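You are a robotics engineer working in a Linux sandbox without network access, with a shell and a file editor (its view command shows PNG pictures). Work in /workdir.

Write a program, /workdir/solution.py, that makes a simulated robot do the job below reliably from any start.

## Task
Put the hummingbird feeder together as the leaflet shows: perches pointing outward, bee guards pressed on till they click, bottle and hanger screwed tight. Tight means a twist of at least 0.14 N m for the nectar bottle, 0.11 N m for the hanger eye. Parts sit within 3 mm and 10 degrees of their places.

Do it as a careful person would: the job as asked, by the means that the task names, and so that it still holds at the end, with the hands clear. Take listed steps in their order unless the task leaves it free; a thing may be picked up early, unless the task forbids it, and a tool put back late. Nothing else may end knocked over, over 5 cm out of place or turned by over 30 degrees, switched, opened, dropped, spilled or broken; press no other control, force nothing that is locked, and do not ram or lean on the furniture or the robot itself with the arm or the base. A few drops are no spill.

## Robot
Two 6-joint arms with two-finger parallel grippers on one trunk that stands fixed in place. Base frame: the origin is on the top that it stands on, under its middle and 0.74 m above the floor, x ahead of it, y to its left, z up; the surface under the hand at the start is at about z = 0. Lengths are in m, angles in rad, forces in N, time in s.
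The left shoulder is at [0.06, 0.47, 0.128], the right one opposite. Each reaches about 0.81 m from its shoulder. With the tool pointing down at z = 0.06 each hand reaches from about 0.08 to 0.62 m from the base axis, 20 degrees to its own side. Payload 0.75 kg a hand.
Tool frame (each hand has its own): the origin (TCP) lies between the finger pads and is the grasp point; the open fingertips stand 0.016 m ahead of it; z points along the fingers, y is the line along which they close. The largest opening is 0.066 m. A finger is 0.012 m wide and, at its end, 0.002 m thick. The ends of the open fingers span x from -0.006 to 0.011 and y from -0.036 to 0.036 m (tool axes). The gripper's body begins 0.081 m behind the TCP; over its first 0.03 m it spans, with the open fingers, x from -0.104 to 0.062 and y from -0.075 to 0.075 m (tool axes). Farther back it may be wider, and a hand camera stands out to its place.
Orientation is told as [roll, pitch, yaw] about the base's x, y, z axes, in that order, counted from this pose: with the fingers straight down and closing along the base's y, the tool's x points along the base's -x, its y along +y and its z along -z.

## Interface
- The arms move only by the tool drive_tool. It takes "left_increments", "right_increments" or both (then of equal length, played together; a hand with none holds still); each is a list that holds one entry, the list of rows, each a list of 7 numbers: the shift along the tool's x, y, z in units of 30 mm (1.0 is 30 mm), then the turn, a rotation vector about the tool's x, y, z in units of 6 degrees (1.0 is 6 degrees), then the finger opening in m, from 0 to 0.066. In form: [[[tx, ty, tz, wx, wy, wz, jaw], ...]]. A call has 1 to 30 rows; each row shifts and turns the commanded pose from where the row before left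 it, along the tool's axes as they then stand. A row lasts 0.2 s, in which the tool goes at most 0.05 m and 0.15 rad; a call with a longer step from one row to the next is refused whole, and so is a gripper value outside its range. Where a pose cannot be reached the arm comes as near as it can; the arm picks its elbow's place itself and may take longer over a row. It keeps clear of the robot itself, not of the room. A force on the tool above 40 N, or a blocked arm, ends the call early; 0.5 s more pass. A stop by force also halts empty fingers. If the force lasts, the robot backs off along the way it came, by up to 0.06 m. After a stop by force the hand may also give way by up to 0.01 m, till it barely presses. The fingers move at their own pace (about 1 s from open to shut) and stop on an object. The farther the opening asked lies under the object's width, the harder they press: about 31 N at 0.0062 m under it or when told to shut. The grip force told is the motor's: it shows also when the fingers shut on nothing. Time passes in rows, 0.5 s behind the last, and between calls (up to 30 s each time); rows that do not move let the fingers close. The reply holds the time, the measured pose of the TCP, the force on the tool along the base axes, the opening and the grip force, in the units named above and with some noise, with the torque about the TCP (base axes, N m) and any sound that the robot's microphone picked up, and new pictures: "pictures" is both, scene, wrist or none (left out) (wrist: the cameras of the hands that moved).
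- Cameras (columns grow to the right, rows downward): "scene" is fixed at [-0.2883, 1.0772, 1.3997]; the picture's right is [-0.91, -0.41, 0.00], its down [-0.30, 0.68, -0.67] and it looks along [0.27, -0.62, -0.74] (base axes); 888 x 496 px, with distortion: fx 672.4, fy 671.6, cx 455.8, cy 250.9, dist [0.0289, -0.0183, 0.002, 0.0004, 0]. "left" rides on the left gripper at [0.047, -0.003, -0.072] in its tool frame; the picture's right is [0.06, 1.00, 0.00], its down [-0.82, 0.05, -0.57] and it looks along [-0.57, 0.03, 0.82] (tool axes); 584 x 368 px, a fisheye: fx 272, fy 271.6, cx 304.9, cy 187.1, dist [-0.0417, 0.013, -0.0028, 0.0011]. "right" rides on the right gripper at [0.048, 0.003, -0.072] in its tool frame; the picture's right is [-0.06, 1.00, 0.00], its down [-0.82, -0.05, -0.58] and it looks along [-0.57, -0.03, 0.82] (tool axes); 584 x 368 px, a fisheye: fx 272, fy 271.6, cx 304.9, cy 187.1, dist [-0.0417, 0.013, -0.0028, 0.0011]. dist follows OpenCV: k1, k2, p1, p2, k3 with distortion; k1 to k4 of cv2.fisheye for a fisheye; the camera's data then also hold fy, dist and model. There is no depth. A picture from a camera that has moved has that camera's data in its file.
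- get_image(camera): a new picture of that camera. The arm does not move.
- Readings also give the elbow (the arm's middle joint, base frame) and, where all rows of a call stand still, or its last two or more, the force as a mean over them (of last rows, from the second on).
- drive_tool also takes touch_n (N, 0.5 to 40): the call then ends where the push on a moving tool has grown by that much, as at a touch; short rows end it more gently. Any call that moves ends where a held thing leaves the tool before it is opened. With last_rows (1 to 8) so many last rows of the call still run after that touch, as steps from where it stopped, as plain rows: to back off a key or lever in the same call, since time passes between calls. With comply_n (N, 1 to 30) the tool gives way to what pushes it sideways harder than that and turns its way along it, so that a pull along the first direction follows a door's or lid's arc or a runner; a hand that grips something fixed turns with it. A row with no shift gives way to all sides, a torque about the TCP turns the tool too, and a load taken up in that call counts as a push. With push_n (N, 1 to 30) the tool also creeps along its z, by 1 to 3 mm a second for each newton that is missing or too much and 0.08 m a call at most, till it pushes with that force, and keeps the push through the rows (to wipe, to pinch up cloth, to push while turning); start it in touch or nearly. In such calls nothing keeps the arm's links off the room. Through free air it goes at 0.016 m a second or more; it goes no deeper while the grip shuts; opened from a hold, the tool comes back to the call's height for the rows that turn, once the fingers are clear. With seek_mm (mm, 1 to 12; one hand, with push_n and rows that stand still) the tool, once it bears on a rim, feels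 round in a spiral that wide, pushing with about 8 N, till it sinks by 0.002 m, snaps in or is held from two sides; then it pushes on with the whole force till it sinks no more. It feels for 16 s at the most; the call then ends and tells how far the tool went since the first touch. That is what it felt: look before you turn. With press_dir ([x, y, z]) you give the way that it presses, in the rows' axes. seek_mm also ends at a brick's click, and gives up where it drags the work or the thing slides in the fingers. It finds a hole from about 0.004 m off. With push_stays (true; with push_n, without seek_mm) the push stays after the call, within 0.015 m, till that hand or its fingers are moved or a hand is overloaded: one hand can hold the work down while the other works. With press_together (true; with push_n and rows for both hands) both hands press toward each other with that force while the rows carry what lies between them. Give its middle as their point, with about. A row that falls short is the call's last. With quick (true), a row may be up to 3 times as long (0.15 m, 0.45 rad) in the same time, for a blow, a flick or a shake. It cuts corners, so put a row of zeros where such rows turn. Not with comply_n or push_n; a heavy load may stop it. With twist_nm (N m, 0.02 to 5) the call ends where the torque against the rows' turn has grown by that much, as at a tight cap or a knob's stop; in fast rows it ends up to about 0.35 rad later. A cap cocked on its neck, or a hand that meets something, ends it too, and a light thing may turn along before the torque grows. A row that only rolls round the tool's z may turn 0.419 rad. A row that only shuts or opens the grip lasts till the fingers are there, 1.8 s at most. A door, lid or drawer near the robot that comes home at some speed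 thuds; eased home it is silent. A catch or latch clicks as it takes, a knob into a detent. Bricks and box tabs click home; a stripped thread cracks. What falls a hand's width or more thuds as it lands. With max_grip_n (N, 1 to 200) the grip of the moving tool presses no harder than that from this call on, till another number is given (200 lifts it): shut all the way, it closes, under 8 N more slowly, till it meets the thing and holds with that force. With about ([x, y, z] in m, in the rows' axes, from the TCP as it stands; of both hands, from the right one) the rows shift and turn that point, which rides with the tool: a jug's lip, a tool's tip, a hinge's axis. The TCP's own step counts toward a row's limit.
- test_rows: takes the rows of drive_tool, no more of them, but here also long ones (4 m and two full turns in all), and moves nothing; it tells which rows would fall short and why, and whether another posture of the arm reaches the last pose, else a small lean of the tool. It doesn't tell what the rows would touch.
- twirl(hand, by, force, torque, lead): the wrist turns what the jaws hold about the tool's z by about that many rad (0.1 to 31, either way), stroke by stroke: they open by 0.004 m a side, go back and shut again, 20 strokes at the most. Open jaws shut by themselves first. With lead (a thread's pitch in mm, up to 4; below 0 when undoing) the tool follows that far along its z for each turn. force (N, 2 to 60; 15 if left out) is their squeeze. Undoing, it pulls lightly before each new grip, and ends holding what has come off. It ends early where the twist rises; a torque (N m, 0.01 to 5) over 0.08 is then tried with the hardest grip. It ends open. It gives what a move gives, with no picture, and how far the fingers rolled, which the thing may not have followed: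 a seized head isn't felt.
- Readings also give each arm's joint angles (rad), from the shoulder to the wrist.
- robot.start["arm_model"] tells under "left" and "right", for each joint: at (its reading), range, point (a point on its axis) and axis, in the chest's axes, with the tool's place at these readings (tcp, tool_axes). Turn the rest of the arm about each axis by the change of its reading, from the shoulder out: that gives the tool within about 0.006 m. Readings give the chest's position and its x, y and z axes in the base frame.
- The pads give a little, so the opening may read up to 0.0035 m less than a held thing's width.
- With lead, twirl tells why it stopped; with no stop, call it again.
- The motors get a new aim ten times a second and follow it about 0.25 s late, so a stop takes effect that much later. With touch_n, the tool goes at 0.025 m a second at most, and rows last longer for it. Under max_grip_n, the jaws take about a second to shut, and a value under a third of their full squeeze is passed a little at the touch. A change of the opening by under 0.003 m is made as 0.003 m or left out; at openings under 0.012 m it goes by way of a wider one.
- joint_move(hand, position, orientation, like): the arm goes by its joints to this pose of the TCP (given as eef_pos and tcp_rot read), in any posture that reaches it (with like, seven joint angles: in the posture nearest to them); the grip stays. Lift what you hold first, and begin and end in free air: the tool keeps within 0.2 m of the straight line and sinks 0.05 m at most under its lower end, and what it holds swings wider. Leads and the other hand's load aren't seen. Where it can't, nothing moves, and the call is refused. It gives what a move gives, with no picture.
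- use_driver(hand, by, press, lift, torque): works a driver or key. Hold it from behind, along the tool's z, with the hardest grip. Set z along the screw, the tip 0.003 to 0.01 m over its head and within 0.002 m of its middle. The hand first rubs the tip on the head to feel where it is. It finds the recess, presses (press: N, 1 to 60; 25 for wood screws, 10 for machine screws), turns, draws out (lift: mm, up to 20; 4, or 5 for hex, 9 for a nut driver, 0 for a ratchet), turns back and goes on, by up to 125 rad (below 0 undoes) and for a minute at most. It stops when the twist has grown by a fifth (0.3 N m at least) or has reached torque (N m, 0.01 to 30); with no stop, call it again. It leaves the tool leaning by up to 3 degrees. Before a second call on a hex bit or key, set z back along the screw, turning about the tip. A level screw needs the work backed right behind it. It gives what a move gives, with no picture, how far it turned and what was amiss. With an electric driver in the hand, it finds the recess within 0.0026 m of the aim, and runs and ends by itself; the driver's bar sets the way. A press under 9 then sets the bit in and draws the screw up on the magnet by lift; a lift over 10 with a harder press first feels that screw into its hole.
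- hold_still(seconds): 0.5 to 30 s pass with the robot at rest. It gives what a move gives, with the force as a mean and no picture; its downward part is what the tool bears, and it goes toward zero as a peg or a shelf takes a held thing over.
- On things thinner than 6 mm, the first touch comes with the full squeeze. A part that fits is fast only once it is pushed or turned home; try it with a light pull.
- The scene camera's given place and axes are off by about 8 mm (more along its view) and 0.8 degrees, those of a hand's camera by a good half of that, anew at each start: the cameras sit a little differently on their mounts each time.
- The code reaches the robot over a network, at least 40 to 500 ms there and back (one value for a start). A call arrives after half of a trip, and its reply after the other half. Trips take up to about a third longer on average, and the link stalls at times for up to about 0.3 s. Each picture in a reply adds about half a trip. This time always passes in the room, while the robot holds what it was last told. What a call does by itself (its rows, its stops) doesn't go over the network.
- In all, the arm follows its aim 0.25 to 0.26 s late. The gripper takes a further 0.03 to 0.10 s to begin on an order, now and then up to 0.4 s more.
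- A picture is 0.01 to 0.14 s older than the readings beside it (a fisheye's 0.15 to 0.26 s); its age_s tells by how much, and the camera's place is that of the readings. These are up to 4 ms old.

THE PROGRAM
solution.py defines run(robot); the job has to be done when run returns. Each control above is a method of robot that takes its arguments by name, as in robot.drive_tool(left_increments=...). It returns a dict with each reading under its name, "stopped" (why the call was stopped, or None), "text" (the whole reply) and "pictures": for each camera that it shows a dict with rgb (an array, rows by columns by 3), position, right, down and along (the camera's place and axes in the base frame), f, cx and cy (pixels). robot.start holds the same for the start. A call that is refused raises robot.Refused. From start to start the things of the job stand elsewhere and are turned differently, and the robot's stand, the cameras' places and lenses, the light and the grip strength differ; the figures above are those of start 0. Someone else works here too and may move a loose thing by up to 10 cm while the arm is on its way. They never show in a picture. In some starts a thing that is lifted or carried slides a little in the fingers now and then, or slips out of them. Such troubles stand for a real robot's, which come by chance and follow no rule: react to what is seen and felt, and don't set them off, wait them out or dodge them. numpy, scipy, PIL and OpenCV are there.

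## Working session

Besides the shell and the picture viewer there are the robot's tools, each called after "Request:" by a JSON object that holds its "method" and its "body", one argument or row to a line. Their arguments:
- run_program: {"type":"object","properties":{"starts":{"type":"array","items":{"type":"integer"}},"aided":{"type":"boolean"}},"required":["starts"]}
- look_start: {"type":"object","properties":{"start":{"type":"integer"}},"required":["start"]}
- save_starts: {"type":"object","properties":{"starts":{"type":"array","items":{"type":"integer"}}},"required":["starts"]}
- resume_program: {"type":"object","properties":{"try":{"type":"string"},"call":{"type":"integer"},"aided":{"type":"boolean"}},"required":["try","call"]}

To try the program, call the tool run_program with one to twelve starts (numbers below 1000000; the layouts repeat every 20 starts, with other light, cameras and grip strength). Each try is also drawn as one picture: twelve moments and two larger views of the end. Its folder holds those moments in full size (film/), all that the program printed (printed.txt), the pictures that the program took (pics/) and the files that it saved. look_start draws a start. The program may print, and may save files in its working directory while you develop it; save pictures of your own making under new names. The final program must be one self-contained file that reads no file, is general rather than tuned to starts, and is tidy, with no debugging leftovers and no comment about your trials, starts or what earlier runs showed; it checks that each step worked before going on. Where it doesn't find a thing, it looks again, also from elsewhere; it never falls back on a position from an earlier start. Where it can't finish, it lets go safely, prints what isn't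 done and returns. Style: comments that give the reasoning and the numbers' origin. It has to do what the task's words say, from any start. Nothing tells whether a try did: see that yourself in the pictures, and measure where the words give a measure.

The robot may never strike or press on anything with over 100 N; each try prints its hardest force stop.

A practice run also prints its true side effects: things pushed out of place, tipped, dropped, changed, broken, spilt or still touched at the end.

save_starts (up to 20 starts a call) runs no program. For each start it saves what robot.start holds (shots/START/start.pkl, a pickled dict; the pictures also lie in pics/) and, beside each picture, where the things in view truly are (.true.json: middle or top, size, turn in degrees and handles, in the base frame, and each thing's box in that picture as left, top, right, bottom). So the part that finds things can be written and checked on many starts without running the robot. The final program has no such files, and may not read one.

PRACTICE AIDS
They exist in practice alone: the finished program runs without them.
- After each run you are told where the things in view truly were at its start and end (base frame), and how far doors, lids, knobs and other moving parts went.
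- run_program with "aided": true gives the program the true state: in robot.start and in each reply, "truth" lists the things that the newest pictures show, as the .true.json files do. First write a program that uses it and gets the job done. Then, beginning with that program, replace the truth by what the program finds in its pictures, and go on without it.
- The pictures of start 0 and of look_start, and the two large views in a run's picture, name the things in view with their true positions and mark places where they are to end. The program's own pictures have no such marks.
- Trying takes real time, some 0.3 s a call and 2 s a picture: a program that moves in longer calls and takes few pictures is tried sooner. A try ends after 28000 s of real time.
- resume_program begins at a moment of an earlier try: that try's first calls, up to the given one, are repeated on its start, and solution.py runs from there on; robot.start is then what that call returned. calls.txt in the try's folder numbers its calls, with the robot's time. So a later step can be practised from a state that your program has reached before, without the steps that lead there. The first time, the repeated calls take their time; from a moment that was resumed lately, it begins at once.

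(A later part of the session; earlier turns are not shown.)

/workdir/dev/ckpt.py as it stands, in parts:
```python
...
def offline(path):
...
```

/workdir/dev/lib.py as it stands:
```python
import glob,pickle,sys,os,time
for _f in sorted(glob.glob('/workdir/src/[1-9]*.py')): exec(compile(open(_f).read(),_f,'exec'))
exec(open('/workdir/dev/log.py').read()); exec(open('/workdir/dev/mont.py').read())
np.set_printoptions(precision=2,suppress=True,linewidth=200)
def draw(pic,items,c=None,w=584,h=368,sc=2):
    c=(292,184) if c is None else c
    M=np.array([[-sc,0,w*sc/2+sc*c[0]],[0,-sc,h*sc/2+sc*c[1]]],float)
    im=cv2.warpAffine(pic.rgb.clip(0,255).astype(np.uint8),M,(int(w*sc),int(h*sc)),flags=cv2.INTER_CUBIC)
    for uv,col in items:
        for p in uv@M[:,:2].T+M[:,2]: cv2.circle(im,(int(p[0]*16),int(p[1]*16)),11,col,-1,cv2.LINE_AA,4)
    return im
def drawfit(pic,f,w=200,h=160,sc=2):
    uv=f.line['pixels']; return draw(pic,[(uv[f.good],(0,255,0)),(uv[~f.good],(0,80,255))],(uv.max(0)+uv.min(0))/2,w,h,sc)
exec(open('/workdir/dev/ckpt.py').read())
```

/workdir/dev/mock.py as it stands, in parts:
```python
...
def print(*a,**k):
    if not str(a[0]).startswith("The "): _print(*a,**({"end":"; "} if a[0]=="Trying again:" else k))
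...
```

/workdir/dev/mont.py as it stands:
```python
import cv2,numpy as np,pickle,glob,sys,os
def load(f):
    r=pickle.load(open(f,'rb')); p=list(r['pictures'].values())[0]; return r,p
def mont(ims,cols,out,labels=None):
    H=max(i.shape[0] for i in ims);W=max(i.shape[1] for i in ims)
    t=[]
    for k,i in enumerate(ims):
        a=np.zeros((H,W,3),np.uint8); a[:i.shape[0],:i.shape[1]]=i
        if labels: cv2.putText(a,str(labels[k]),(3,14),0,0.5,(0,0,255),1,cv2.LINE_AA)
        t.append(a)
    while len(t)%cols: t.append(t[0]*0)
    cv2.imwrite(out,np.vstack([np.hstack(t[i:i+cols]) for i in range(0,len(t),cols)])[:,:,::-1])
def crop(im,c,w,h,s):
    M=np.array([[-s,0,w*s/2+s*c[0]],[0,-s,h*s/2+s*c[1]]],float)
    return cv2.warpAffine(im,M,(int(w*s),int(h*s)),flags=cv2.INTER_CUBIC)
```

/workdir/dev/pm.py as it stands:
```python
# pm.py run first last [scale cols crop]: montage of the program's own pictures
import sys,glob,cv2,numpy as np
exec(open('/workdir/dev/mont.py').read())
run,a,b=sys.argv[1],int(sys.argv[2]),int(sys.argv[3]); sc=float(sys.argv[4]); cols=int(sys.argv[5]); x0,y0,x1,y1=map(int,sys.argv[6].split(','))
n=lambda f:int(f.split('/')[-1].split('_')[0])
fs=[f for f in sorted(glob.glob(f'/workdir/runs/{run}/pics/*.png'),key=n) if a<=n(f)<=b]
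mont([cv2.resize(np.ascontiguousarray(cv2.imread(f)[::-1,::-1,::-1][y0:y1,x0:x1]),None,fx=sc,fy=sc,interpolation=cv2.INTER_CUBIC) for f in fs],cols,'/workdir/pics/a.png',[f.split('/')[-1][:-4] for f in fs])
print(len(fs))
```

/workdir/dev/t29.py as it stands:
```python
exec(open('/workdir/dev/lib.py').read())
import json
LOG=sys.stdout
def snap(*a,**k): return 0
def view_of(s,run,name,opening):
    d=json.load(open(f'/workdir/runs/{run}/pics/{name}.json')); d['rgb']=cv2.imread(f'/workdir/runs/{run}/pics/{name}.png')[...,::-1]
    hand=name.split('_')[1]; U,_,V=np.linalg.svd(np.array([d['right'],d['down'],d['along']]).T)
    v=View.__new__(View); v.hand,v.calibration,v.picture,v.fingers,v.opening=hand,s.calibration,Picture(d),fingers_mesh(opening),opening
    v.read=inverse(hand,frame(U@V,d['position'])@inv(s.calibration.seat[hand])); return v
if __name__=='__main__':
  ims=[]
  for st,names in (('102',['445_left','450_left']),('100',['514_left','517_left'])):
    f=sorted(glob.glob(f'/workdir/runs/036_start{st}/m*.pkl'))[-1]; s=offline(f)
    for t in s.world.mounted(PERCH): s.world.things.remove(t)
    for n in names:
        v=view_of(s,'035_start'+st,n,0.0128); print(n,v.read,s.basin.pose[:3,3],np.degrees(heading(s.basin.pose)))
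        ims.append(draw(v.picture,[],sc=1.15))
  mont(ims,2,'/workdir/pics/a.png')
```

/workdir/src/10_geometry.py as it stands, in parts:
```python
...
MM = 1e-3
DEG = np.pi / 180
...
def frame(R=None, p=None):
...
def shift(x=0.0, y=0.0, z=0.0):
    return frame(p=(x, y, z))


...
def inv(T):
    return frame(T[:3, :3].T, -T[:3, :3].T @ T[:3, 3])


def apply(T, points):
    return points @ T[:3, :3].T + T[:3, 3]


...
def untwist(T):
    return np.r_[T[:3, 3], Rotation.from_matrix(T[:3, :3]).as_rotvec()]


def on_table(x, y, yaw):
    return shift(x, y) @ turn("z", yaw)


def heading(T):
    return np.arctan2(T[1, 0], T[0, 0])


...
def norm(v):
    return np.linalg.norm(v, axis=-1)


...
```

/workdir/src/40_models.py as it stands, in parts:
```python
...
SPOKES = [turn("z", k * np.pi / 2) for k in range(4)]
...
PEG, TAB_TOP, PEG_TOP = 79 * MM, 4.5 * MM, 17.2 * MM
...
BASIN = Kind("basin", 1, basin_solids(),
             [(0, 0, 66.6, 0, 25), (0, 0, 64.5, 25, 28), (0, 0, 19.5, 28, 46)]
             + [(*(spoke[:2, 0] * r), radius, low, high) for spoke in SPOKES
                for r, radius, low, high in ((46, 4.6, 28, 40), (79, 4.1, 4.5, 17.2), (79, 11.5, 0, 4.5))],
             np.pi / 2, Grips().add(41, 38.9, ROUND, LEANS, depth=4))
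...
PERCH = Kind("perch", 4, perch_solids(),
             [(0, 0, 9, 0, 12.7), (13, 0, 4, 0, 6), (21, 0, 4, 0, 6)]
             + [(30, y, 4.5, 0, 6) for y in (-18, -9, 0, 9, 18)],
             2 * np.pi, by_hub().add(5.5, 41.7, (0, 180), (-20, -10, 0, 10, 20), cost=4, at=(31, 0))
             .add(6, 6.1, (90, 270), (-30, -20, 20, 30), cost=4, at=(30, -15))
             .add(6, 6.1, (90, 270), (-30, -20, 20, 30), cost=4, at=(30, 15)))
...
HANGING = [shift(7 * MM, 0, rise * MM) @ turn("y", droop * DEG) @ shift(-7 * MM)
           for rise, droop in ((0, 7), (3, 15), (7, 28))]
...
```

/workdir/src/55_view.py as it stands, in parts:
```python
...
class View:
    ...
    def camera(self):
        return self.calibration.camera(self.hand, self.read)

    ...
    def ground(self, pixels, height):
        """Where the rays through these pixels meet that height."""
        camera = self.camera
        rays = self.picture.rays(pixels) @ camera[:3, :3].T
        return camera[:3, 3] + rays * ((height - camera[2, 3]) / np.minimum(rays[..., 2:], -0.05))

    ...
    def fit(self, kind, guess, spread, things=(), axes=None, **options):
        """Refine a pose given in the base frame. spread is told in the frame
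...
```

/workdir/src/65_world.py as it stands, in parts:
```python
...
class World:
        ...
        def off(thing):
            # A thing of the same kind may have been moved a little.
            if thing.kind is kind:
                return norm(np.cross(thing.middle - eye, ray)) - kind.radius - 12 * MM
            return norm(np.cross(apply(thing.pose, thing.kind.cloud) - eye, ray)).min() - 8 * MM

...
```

```bash
cd /workdir && for s in 112 113 115 118 121 122; do echo "$s: $(ls runs/037_start$s/pics/*.png | sed 's|.*/||;s/.png//;s/_left/L/;s/_right/R/;s/_scene/S/' | sort -n | tr '\n' ' ')"; done; python3 dev/pm.py 037_start113 1177 1187 3 2 170,130,390,290; cp pics/a.png pics/b.png
```

```text
112: 000L 000R 000S 004L 007L 009L 012L 015L 018L 021L 026R 029R 032R 035R 040R 042R 045R 051L 054L 056L 059L 062L 067R 069R 072R 074R 077R 079R 082R 084R 087R 092L 094L 097L 099L 104R 106R 111L 114L 118L 121L 123L 129L 131L 137L 139L 141L 147L 149L 151L 154L 156L 160L 162L 167R 169R 173R 175R 177R 179R 184L 188L 190L 193L 197L 203L 205L 210L 212L 215L 220L 226L 228L 234L 236L 239L 242L 245L 250L 253L 258L 260L 262L 267L 272L 276R 281R 283R 285R 289R 292R 296R 305R 307R 312R 314R 316R 319R 329R 332R 336R 338R 340R 345R 356R 358R 362R 364R 366R 373R 376R 384R 401L 406L 408L 410L 415L 418L 421L 427L 435L 451L 466L 470L 472L 475L 478L 483L 489L 505L 520L 525L 527L 529L 532L 537L 561L 572L 576L 580L 584L 613L 627L 629L 632L 637L 639L 643L 645L 648L 652L 658L 661L 664L 667L 670L 674L 677L 683L 690L 696L 700L 706L 711L 716R 718R 722R 724R 726R 729R 732R 737R 739R 740R 763R 786R 801R 803R 807R 809R 811R 814R 820R 825R 830R 832R 834R 840R 842R 848R 851R 854R 858R 861R 880R 898R 914R 930R 948R 964R 981R 997R 1013R 1030R 1046R 1058R 1060R 1062R 1066L 1070R 1072R 
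113: 000L 000R 000S 004L 007L 009L 014L 016L 019L 022L 028R 031R 034R 037R 040R 043R 046R 049R 056L 059L 061L 064L 069R 072R 074R 077R 079R 084L 087L 093R 096R 098R 101R 103R 108L 110L 113L 115L 120R 126R 128R 130R 136R 141L 145L 148L 150L 155L 160R 167R 169R 171R 180R 185L 187L 191L 194L 197L 200L 204R 206R 210R 213R 215R 218R 220R 226R 229R 231R 237R 243L 247L 249L 251L 254L 260L 262L 266L 268L 271L 277L 282L 284L 292L 294L 296L 303L 308L 313R 320R 322R 324R 330R 337R 343R 346R 351R 353R 359R 361R 363R 367R 375R 378R 383R 385R 387R 389R 394R 398R 406R 408R 413R 415R 417R 424R 430R 438R 442L 450L 452L 454L 457L 466L 478L 485L 487L 489L 493L 498L 513L 537L 544L 551L 555L 567L 573L 575L 578L 581L 584L 590L 595L 600L 607L 609L 611L 615L 621L 627L 633L 640L 645L 661L 679L 686L 693L 697L 718L 732L 734L 737L 744L 746L 750L 752L 754L 760L 766L 771L 775L 781L 787L 794L 800L 806L 812L 817L 821R 823R 829R 831R 833R 835R 840R 845R 847R 848R 871R 893R 912R 914R 919R 921R 923R 926R 931R 934R 939R 941R 945R 950R 953R 957R 959R 962R 965R 985R 1003R 1020R 1039R 1057R 1073R 1090R 1106R 1124R 1143R 1161R 1173R 1175R 1177R 1181L 1185R 1187R 
115: 000L 000R 000S 004L 007L 010L 014L 016L 019L 021L 024L 029R 032R 037R 040R 043R 048R 051R 053R 059L 061L 064L 069R 072R 074R 077R 079R 084L 086L 089L 091L 094L 096L 102R 106R 109R 111R 116L 118L 120L 125R 128R 132R 135R 137R 142R 147L 152L 154L 156L 162L 166R 171R 173R 175R 181R 185L 188L 191L 193L 196L 199L 204R 206R 209R 212R 214R 216R 218R 223L 227L 229L 231L 235L 240L 242L 249L 251L 253L 257L 264L 269L 274R 278R 280R 282R 289R 294R 299R 304L 308L 310L 312L 319L 325L 330L 335R 339R 341R 343R 348R 354R 357R 366R 368R 373R 375R 377R 380R 389R 394L 399L 401L 403L 407L 418L 422R 426R 428R 430R 433R 438R 442R 448R 457R 461L 466L 468L 470L 474L 479L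 484L 489R 493R 495R 497R 500R 505R 509L 515L 517L 519L 525L 528L 533L 539R 545R 547R 550R 556R 562R 567R 569R 571R 575R 577R 580R 584R 590R 592R 593R 613R 634R 649R 651R 655R 658R 660R 663R 668R 670R 675R 677R 680R 685R 687R 694R 696R 699R 705R 725R 741R 758R 777R 793R 811R 829R 845R 863R 868R 870R 871R 887R 905R 918R 920R 924L 928R 930R 932R 
118: 000L 000R 000S 005L 007L 010L 013L 016L 019L 022L 027R 030R 033R 036R 041R 043R 046R 052L 055L 058L 060L 063L 065L 071R 073R 076R 078R 081R 083R 086R 088R 091R 095L 098L 100L 105R 109R 112R 117L 123L 125L 128L 133L 136L 140L 143L 145L 152L 154L 156L 159L 161L 163L 166L 170R 173R 176R 179R 181R 183R 188L 192L 194L 196L 200L 205L 211L 213L 217L 219L 221L 227L 232L 234L 239L 241L 243L 246L 248L 251L 253L 257L 259L 261L 268L 274L 280L 285L 287L 293L 295L 297L 303L 309L 314L 318R 322R 325R 327R 331R 341R 343R 355R 359R 361R 363R 369R 373R 382R 387L 391L 393L 395L 400L 410L 412L 416L 418L 420L 423L 432L 437L 442L 444L 451L 454L 459L 462L 466L 468L 471L 477L 483L 486L 491L 493L 495L 501L 508L 514L 519L 521L 525L 527L 531L 537L 540L 545L 550L 555L 560R 562R 568R 570R 574R 576R 579R 584R 588R 593R 595R 598R 602R 607R 609R 610R 632R 653R 668R 670R 674R 676R 678R 685R 690R 692R 696R 698R 700R 705R 707R 711R 713R 715R 721R 723R 728R 730R 733R 737R 757R 774R 790R 809R 827R 844R 862R 879R 897R 914R 931R 944R 946R 949R 953L 957R 959R 
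121: 000L 000R 000S 004L 007L 010L 013L 016L 019L 024L 029R 032R 037R 041R 043R 048R 050R 056L 059L 062L 064L 067L 073R 076R 078R 081R 083R 086R 091L 093L 101R 103R 106R 112L 114L 119R 124L 126L 131R 133R 138L 142L 145L 147L 154L 156L 158L 162L 165L 167L 170L 174R 177R 180R 184R 186R 189R 194L 198L 200L 202L 206L 211L 213L 215L 218L 222L 224L 226L 232L 237L 239L 244L 246L 248L 252L 258L 262R 267R 270R 272R 276R 281R 283R 288R 290R 292R 297R 303R 312R 314R 321R 323R 325R 330R 340R 342R 347R 349R 351R 354R 358R 368R 370R 374R 376R 379R 382R 386R 395R 407L 412L 414L 419L 425L 432L 435L 438L 443L 445L 449L 451L 454L 458L 463L 465L 471L 473L 476L 482L 487L 490L 495L 497L 504L 506L 508L 516L 518L 523L 526L 528L 531L 536L 540R 542R 546R 548R 552R 558R 562R 568R 571R 575R 580R 585R 588R 592R 596R 602R 605R 609R 612R 615R 621R 626R 628R 630R 632R 636R 638R 641R 647R 652R 654R 655R 677R 698R 714R 716R 722R 724R 726R 729R 734R 736R 741R 743R 746R 751R 754R 760R 762R 765R 768R 787R 805R 823R 840R 856R 874R 891R 909R 925R 944R 960R 972R 974R 978L 981L 985R 987R 
122: 000L 000R 000S 004L 007L 011L 013L 018L 020L 025L 030R 033R 038R 040R 043R 046R 049R 054L 056L 060L 063L 065L 070R 073R 075R 078R 080R 084R 089L 094R 096R 101L 104L 106L 108L 111L 113L 118R 120R 125R 127R 129R 135R 140L 145L 148L 150L 156L 159L 161L 163L 167L 170L 174L 178R 180R 184R 186R 188R 191R 195L 201L 203L 205L 209L 213L 217L 222L 227L 233L 235L 240L 244L 248L 251L 256L 258L 264L 266L 268L 272L 278L 280L 285L 287L 289L 296L 299L 303L 310L 315L 319R 323R 326R 328R 334R 337R 344R 349R 358R 360R 365R 367R 369R 375R 384R 387R 393R 395R 397R 403R 412R 414R 418R 420R 422R 428R 433R 443R 447L 452L 455L 457L 463L 469L 475L 481L 486L 488L 492L 494L 496L 503L 508L 510L 517L 519L 521L 528L 532L 537L 542R 544R 548L 552L 558L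 561L 563L 565L 571L 573L 580L 582L 584L 590L 596L 602L 607L 612R 614R 619R 621R 623R 629R 632R 636R 639R 642R 648R 653R 655R 656R 679R 701R 715R 717R 721R 723R 725R 728R 733R 735R 745R 748R 750R 752R 760R 763R 769R 771R 773R 778R 782R 788R 790R 793R 796R 815R 834R 852R 871R 889R 905R 923R 941R 959R 978R 996R 1010R 1012R 1015R 1019L 1023R 1026R 
4
```

View /workdir/pics/b.png

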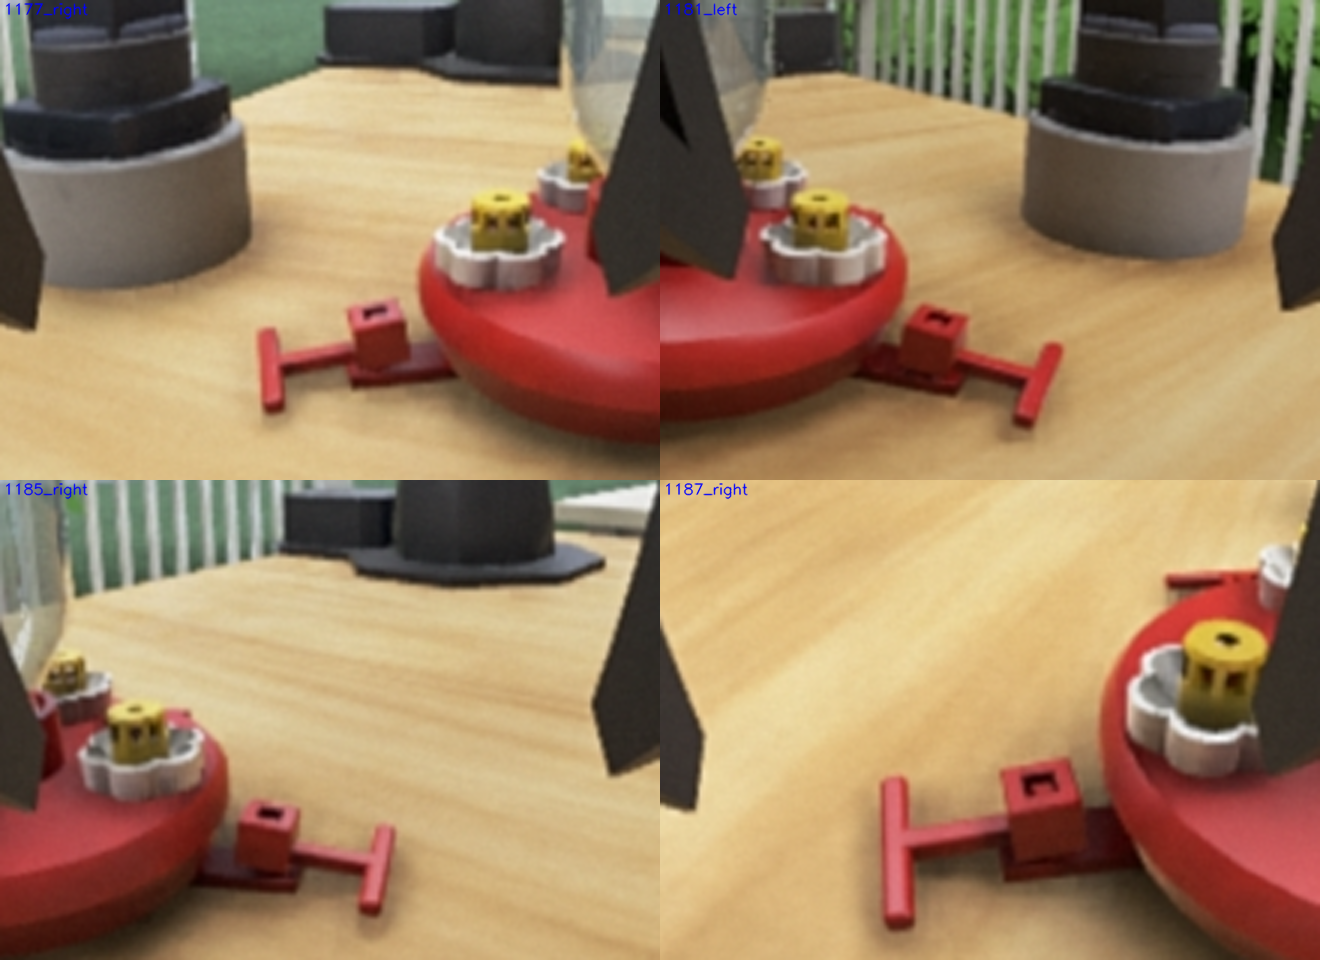

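```bash
cd /workdir && cat > dev/t33.py <<'EOF'
__name__='x'; exec(open('/workdir/dev/t29.py').read())
# droop of each perch against the basin, both fitted in the same final picture
LOG=open(os.devnull,'w')
s=offline(sorted(glob.glob('/workdir/runs/036_start102/m*.pkl'))[-1])
rng=np.random.default_rng(0)
for run,true,names in (('037_start113',(.2,-.015,122),['1177_right','1181_left','1185_right','1187_right']),):
  for n in names:
    v=view_of(s,run,n,0.066); T=on_table(true[0],true[1],true[2]*DEG)
    fits=[v.fit(BASIN.close,frame(p=rng.normal(0,.009,3))@T,np.r_[.01,.01,.01,.06,.06,.08],reaches=(14,10,7,5,3,2,2)) for _ in range(60)]
    b=max(fits,key=lambda f:f.share+f.inner/2)
    aim=v.camera[:3,2]; sp=max(SPOKES,key=lambda sp:aim@(lambda d:d/norm(d))(apply(b.place@sp,np.r_[.09,0,.01])-v.camera[:3,3]))
    seat=b.place@sp@shift(PEG,0,TAB_TOP)
    ps=[v.fit(PERCH.close,g,np.r_[2*MM,2*MM,3*MM,.1,.1,.2],reaches=(9,6,4,2.5,2)) for g in seat@HANGING]
    p=max(ps,key=lambda f:f.share); off=inv(seat)@p.place
    print(n,'basin share %.2f'%b.share,'az %.0f'%np.degrees(heading(seat)),'perch share %.2f'%p.share,'off mm',off[:3,3]*1e3,'turn deg',np.degrees(untwist(off)[3:]))
EOF
python3 dev/t33.py; grep -h "droop" runs/03[0-4]*/log.txt | awk '{print $2, $NF}' | sort -n | tail -12 | tr '\n' ';'; python3 dev/pm.py 037_start112 401 667 0.45 5 0,0,584,368
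```

```text
1177_right basin share 0.42 az -138 perch share 0.89 off mm [-0.71  0.13  1.67] turn deg [ 2.63  7.85 -0.68]
1181_left basin share 0.42 az -145 perch share 0.24 off mm [ 0.67  0.32 10.4 ] turn deg [ 1.2  27.54  0.59]
1185_right basin share 0.45 az 130 perch share 0.29 off mm [-0.79  3.51  2.37] turn deg [  2.89  11.57 -10.6 ]
1187_right basin share 0.55 az -49 perch share 0.83 off mm [-0.55  0.8   2.48] turn deg [1.81 7.43 0.26]
7.6 7/0;7.6 7/0;7.7 7/0;7.7 7/0;7.8 7/0;7.9 7/0;7.9 7/0;7.9 7/0;8.0 7/0;8.2 7/0;9.2 7/0;11.1 11/0;43
```

View /workdir/pics/a.png

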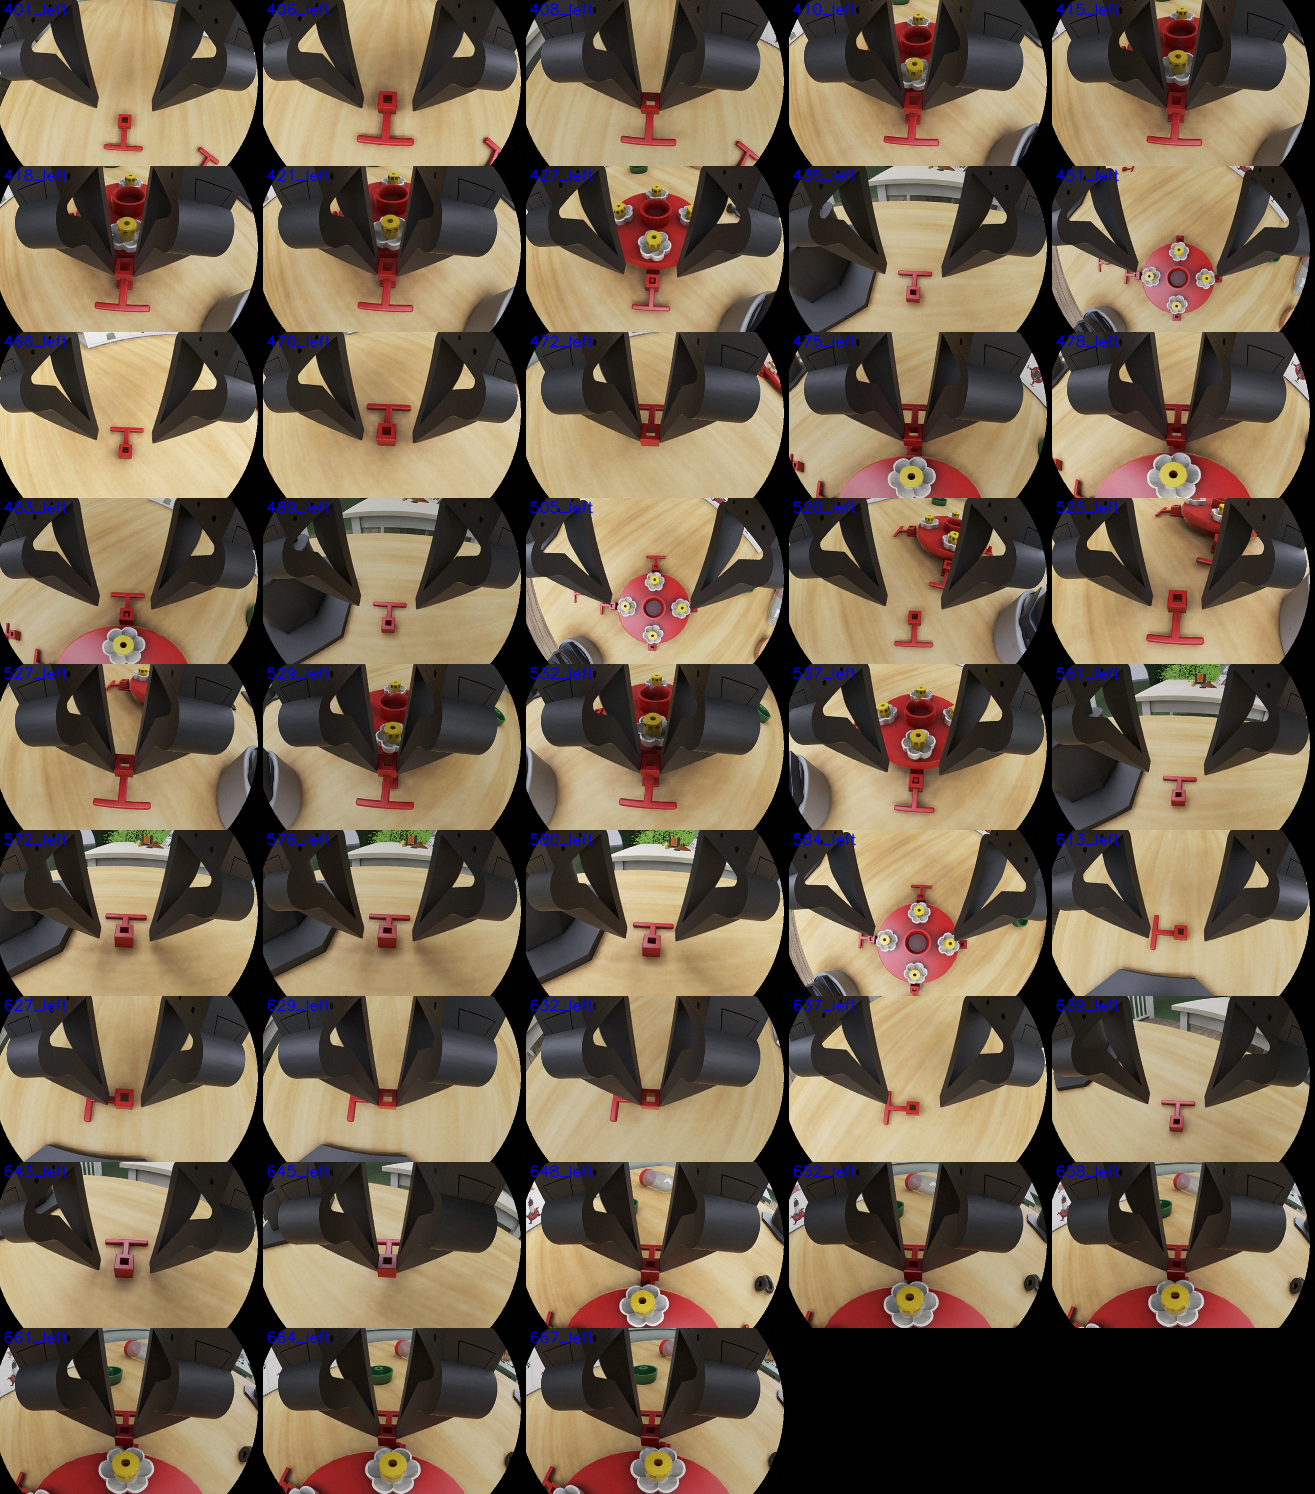

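```bash
cd /workdir && cat > dev/t33.py <<'EOF'
__name__='x'; exec(open('/workdir/dev/t29.py').read())
# droop of each perch against the basin, both fitted in the same final picture
LOG=open(os.devnull,'w')
s=offline(sorted(glob.glob('/workdir/runs/036_start102/m*.pkl'))[-1])
rng=np.random.default_rng(0)
run,true='037_start113',(.2,-.015,122)
# hub tops read off the montage (crop 170,130 at 3x, picture turned by 180 deg)
hubs={'1177_right':(374,313),'1181_left':(940-660,320),'1185_right':(270,813-480),'1187_right':(1040-660,783-480)}
for n,h in hubs.items():
    v=view_of(s,run,n,0.066); T=on_table(true[0],true[1],true[2]*DEG)
    px=np.array([583-(170+h[0]/3),367-(130+h[1]/3)])
    g=v.ground(px,0.019); sp=min(SPOKES,key=lambda sp:norm(apply(T@sp,np.r_[PEG,0,.019])-g))
    hub=apply(T@sp,np.r_[PEG+.001,0,.0195]); fits=[]
    for _ in range(120):
        ray=(g-v.camera[:3,3])/norm(g-v.camera[:3,3])
        G=frame(Rotation.from_rotvec(rng.normal(0,.05,3)).as_matrix(),g+ray*rng.normal(0,.012))@frame(p=-hub)@T
        fits.append(v.fit(BASIN.close,G,np.r_[.005,.005,.005,.05,.05,.06],reaches=(10,7,5,3,2,2)))
    for b in sorted(fits,key=lambda f:-(f.share+f.inner/2))[:3]:
        seat=b.place@sp@shift(PEG,0,TAB_TOP)
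        p=max((v.fit(PERCH.close,q,np.r_[2*MM,2*MM,3*MM,.1,.1,.2],reaches=(9,6,4,2.5,2)) for q in seat@HANGING),key=lambda f:f.share); off=inv(seat)@p.place
        print(n,'basin %.2f'%b.share,'az %.0f'%np.degrees(heading(seat)),'perch %.2f'%p.share,'off mm',off[:3,3]*1e3,'turn deg',np.degrees(untwist(off)[3:]))
EOF
python3 dev/t33.py; python3 dev/pm.py 037_start113 442 752 0.42 6 60,0,524,368; cp pics/a.png pics/b.png; python3 dev/pm.py 037_start121 540 655 0.42 6 60,0,524,368
```

```text
1177_right basin 0.38 az -141 perch 0.90 off mm [-0.88  1.94  2.63] turn deg [-0.58  9.05  2.31]
1177_right basin 0.39 az -138 perch 0.87 off mm [-0.94 -0.11  1.44] turn deg [ 2.04  8.4  -0.86]
1177_right basin 0.38 az -141 perch 0.90 off mm [-0.8   1.94  2.56] turn deg [-0.5   9.03  2.4 ]
1181_left basin 0.42 az 125 perch 0.87 off mm [-0.55 -0.15  1.36] turn deg [-2.4   6.91  0.81]
1181_left basin 0.46 az 123 perch 0.82 off mm [ 0.48 -2.04  2.78] turn deg [-3.15  9.69  2.28]
1181_left basin 0.46 az 129 perch 0.82 off mm [-2.43 -0.93  1.87] turn deg [-0.67  5.17 -3.29]
1185_right basin 0.45 az 40 perch 0.87 off mm [-0.73 -0.09  2.74] turn deg [-2.76  8.12  0.69]
1185_right basin 0.46 az 40 perch 0.87 off mm [-0.71 -0.09  2.74] turn deg [-2.75  8.08  0.63]
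1185_right basin 0.45 az 40 perch 0.87 off mm [-0.73 -0.09  2.74] turn deg [-2.75  8.18  0.74]
1187_right basin 0.52 az -51 perch 0.81 off mm [-0.57  3.18  5.27] turn deg [4.08 4.05 3.21]
1187_right basin 0.52 az -51 perch 0.80 off mm [-0.55  3.21  5.3 ] turn deg [4.14 4.15 3.16]
1187_right basin 0.49 az -52 perch 0.79 off mm [-0.55  3.57  5.76] turn deg [4.39 2.99 3.57]
48
32
```

View /workdir/pics/b.png

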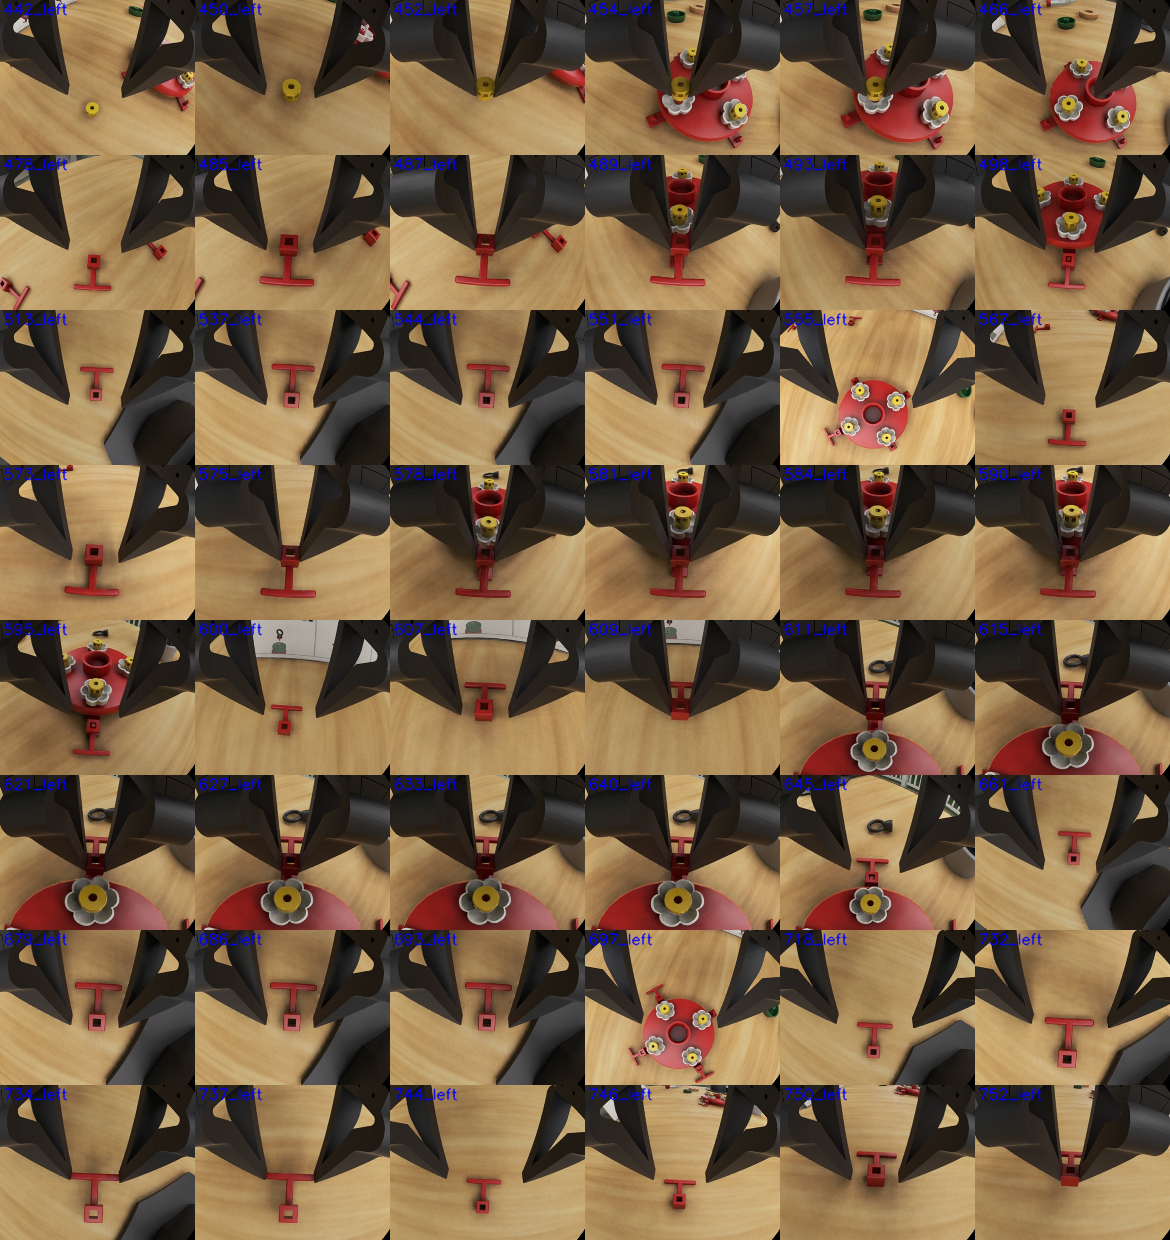

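View /workdir/pics/a.png

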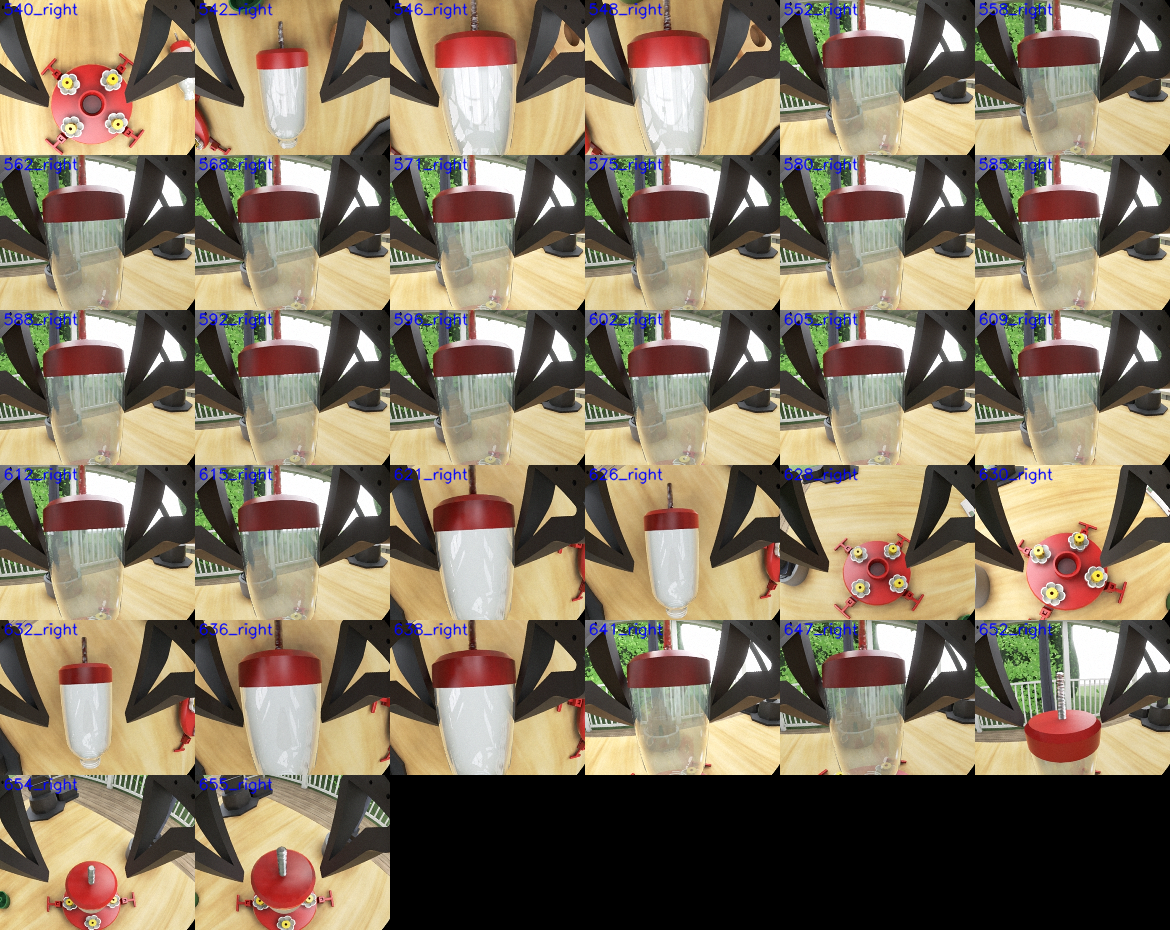

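```bash
cd /workdir && cat > dev/t34.py <<'EOF'
__name__='x'; exec(open('/workdir/dev/t29.py').read())
LOG=open(os.devnull,'w')
s=offline(sorted(glob.glob('/workdir/runs/036_start102/m*.pkl'))[-1])
for n,h in {'540_right':(91,103),'628_right':(877-780,568-465),'630_right':(1066-975,565-465)}.items():
    v=view_of(s,'037_start121',n,0.066)
    print(n,'collar at',1e3*v.ground(np.array([583-(60+h[0]/.42),367-h[1]/.42]),0.046))
ims=[];lab=[]
for st,ns in (('115','829_right 845_right 863_right 868_right 870_right 871_right'),('118','239_left 241_left 243_left 246_left 248_left 251_left 253_left 257_left 259_left 261_left 268_left 274_left'),('121','206_left 211_left 213_left 215_left 218_left 222_left'),('122','528_left 532_left 537_left 542_right 544_right 548_left 552_left 558_left 561_left 563_left 565_left 571_left')):
    for n in ns.split():
        ims.append(cv2.resize(np.ascontiguousarray(cv2.imread(f'/workdir/runs/037_start{st}/pics/{n}.png')[::-1,::-1,::-1][:,60:524]),None,fx=.48,fy=.48,interpolation=cv2.INTER_AREA)); lab.append(st+' '+n)
mont(ims,6,'/workdir/pics/a.png',lab)
EOF
python3 dev/t34.py
```

```text
540_right collar at [199.1    5.75  46.  ]
628_right collar at [213.59  -3.72  46.  ]
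630_right collar at [203.83  -6.91  46.  ]
```

View /workdir/pics/a.png

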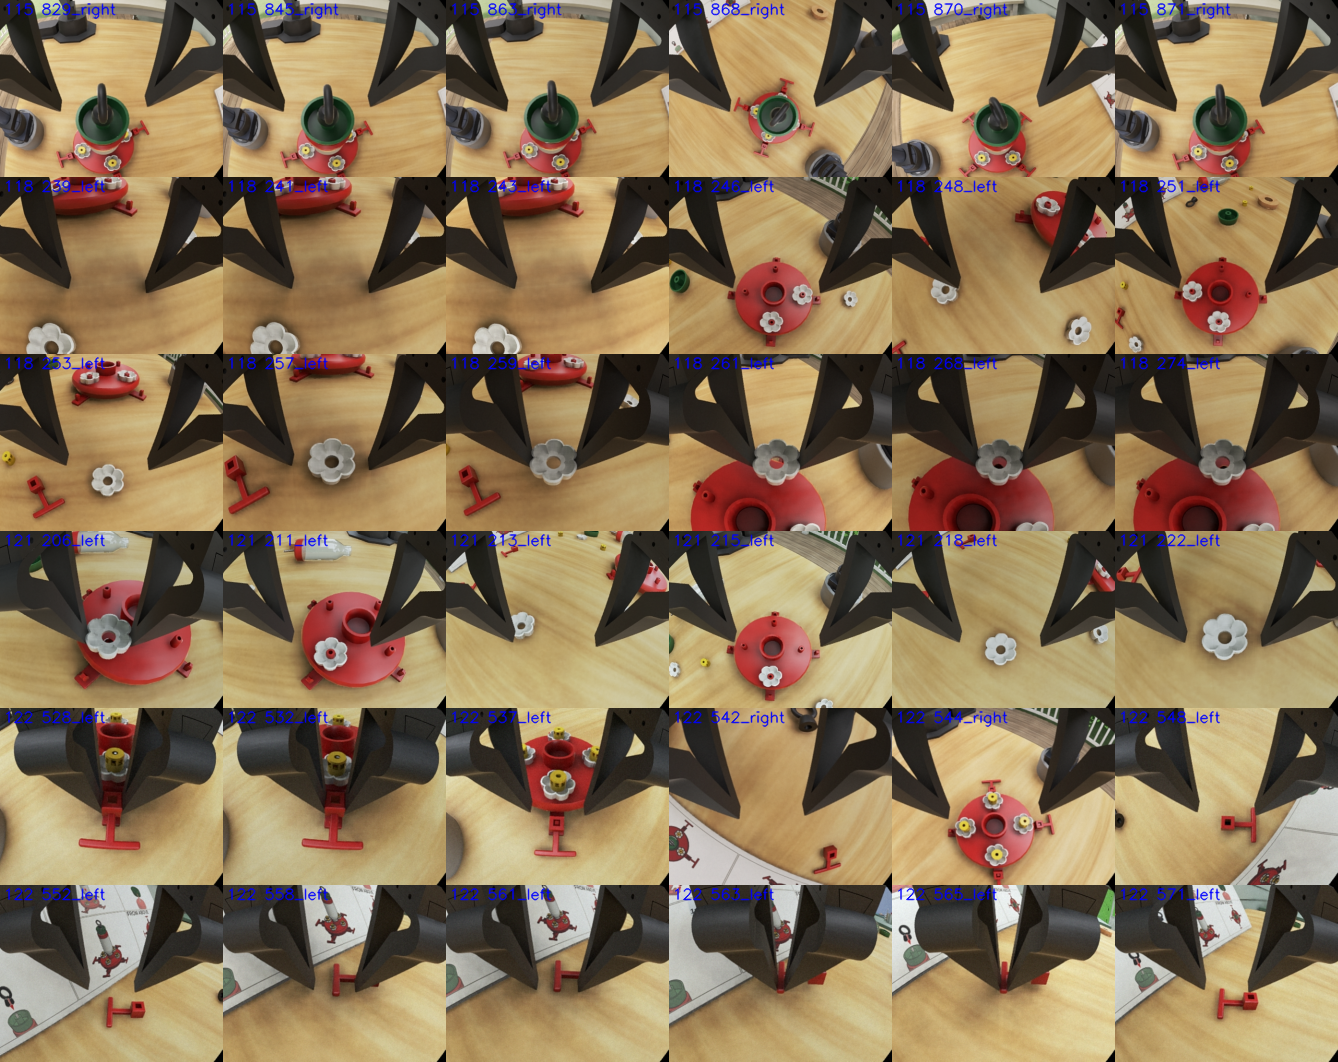

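```bash
cd /workdir && cmp solution.py runs/037_start123/solution.py && echo "identical to the version run"; grep -n "^import\|^from" solution.py; echo "leftovers:"; grep -nE "open\(|pickle|imread|imwrite|truth|#D|\blog\(|\bsnap\(|np\.load|start [0-9]|trial" solution.py; echo "long lines: $(awk 'length>120' solution.py | wc -l)"
```

```text
identical to the version run
9:from new pictures, and the step is tried in another posture.
12:import collections
13:import contextlib
14:import itertools
15:import re
17:import cv2
18:import numpy as np
19:from scipy.ndimage import gaussian_filter1d, minimum_filter1d, uniform_filter
20:from scipy.spatial.transform import Rotation
leftovers:
long lines: 0
```

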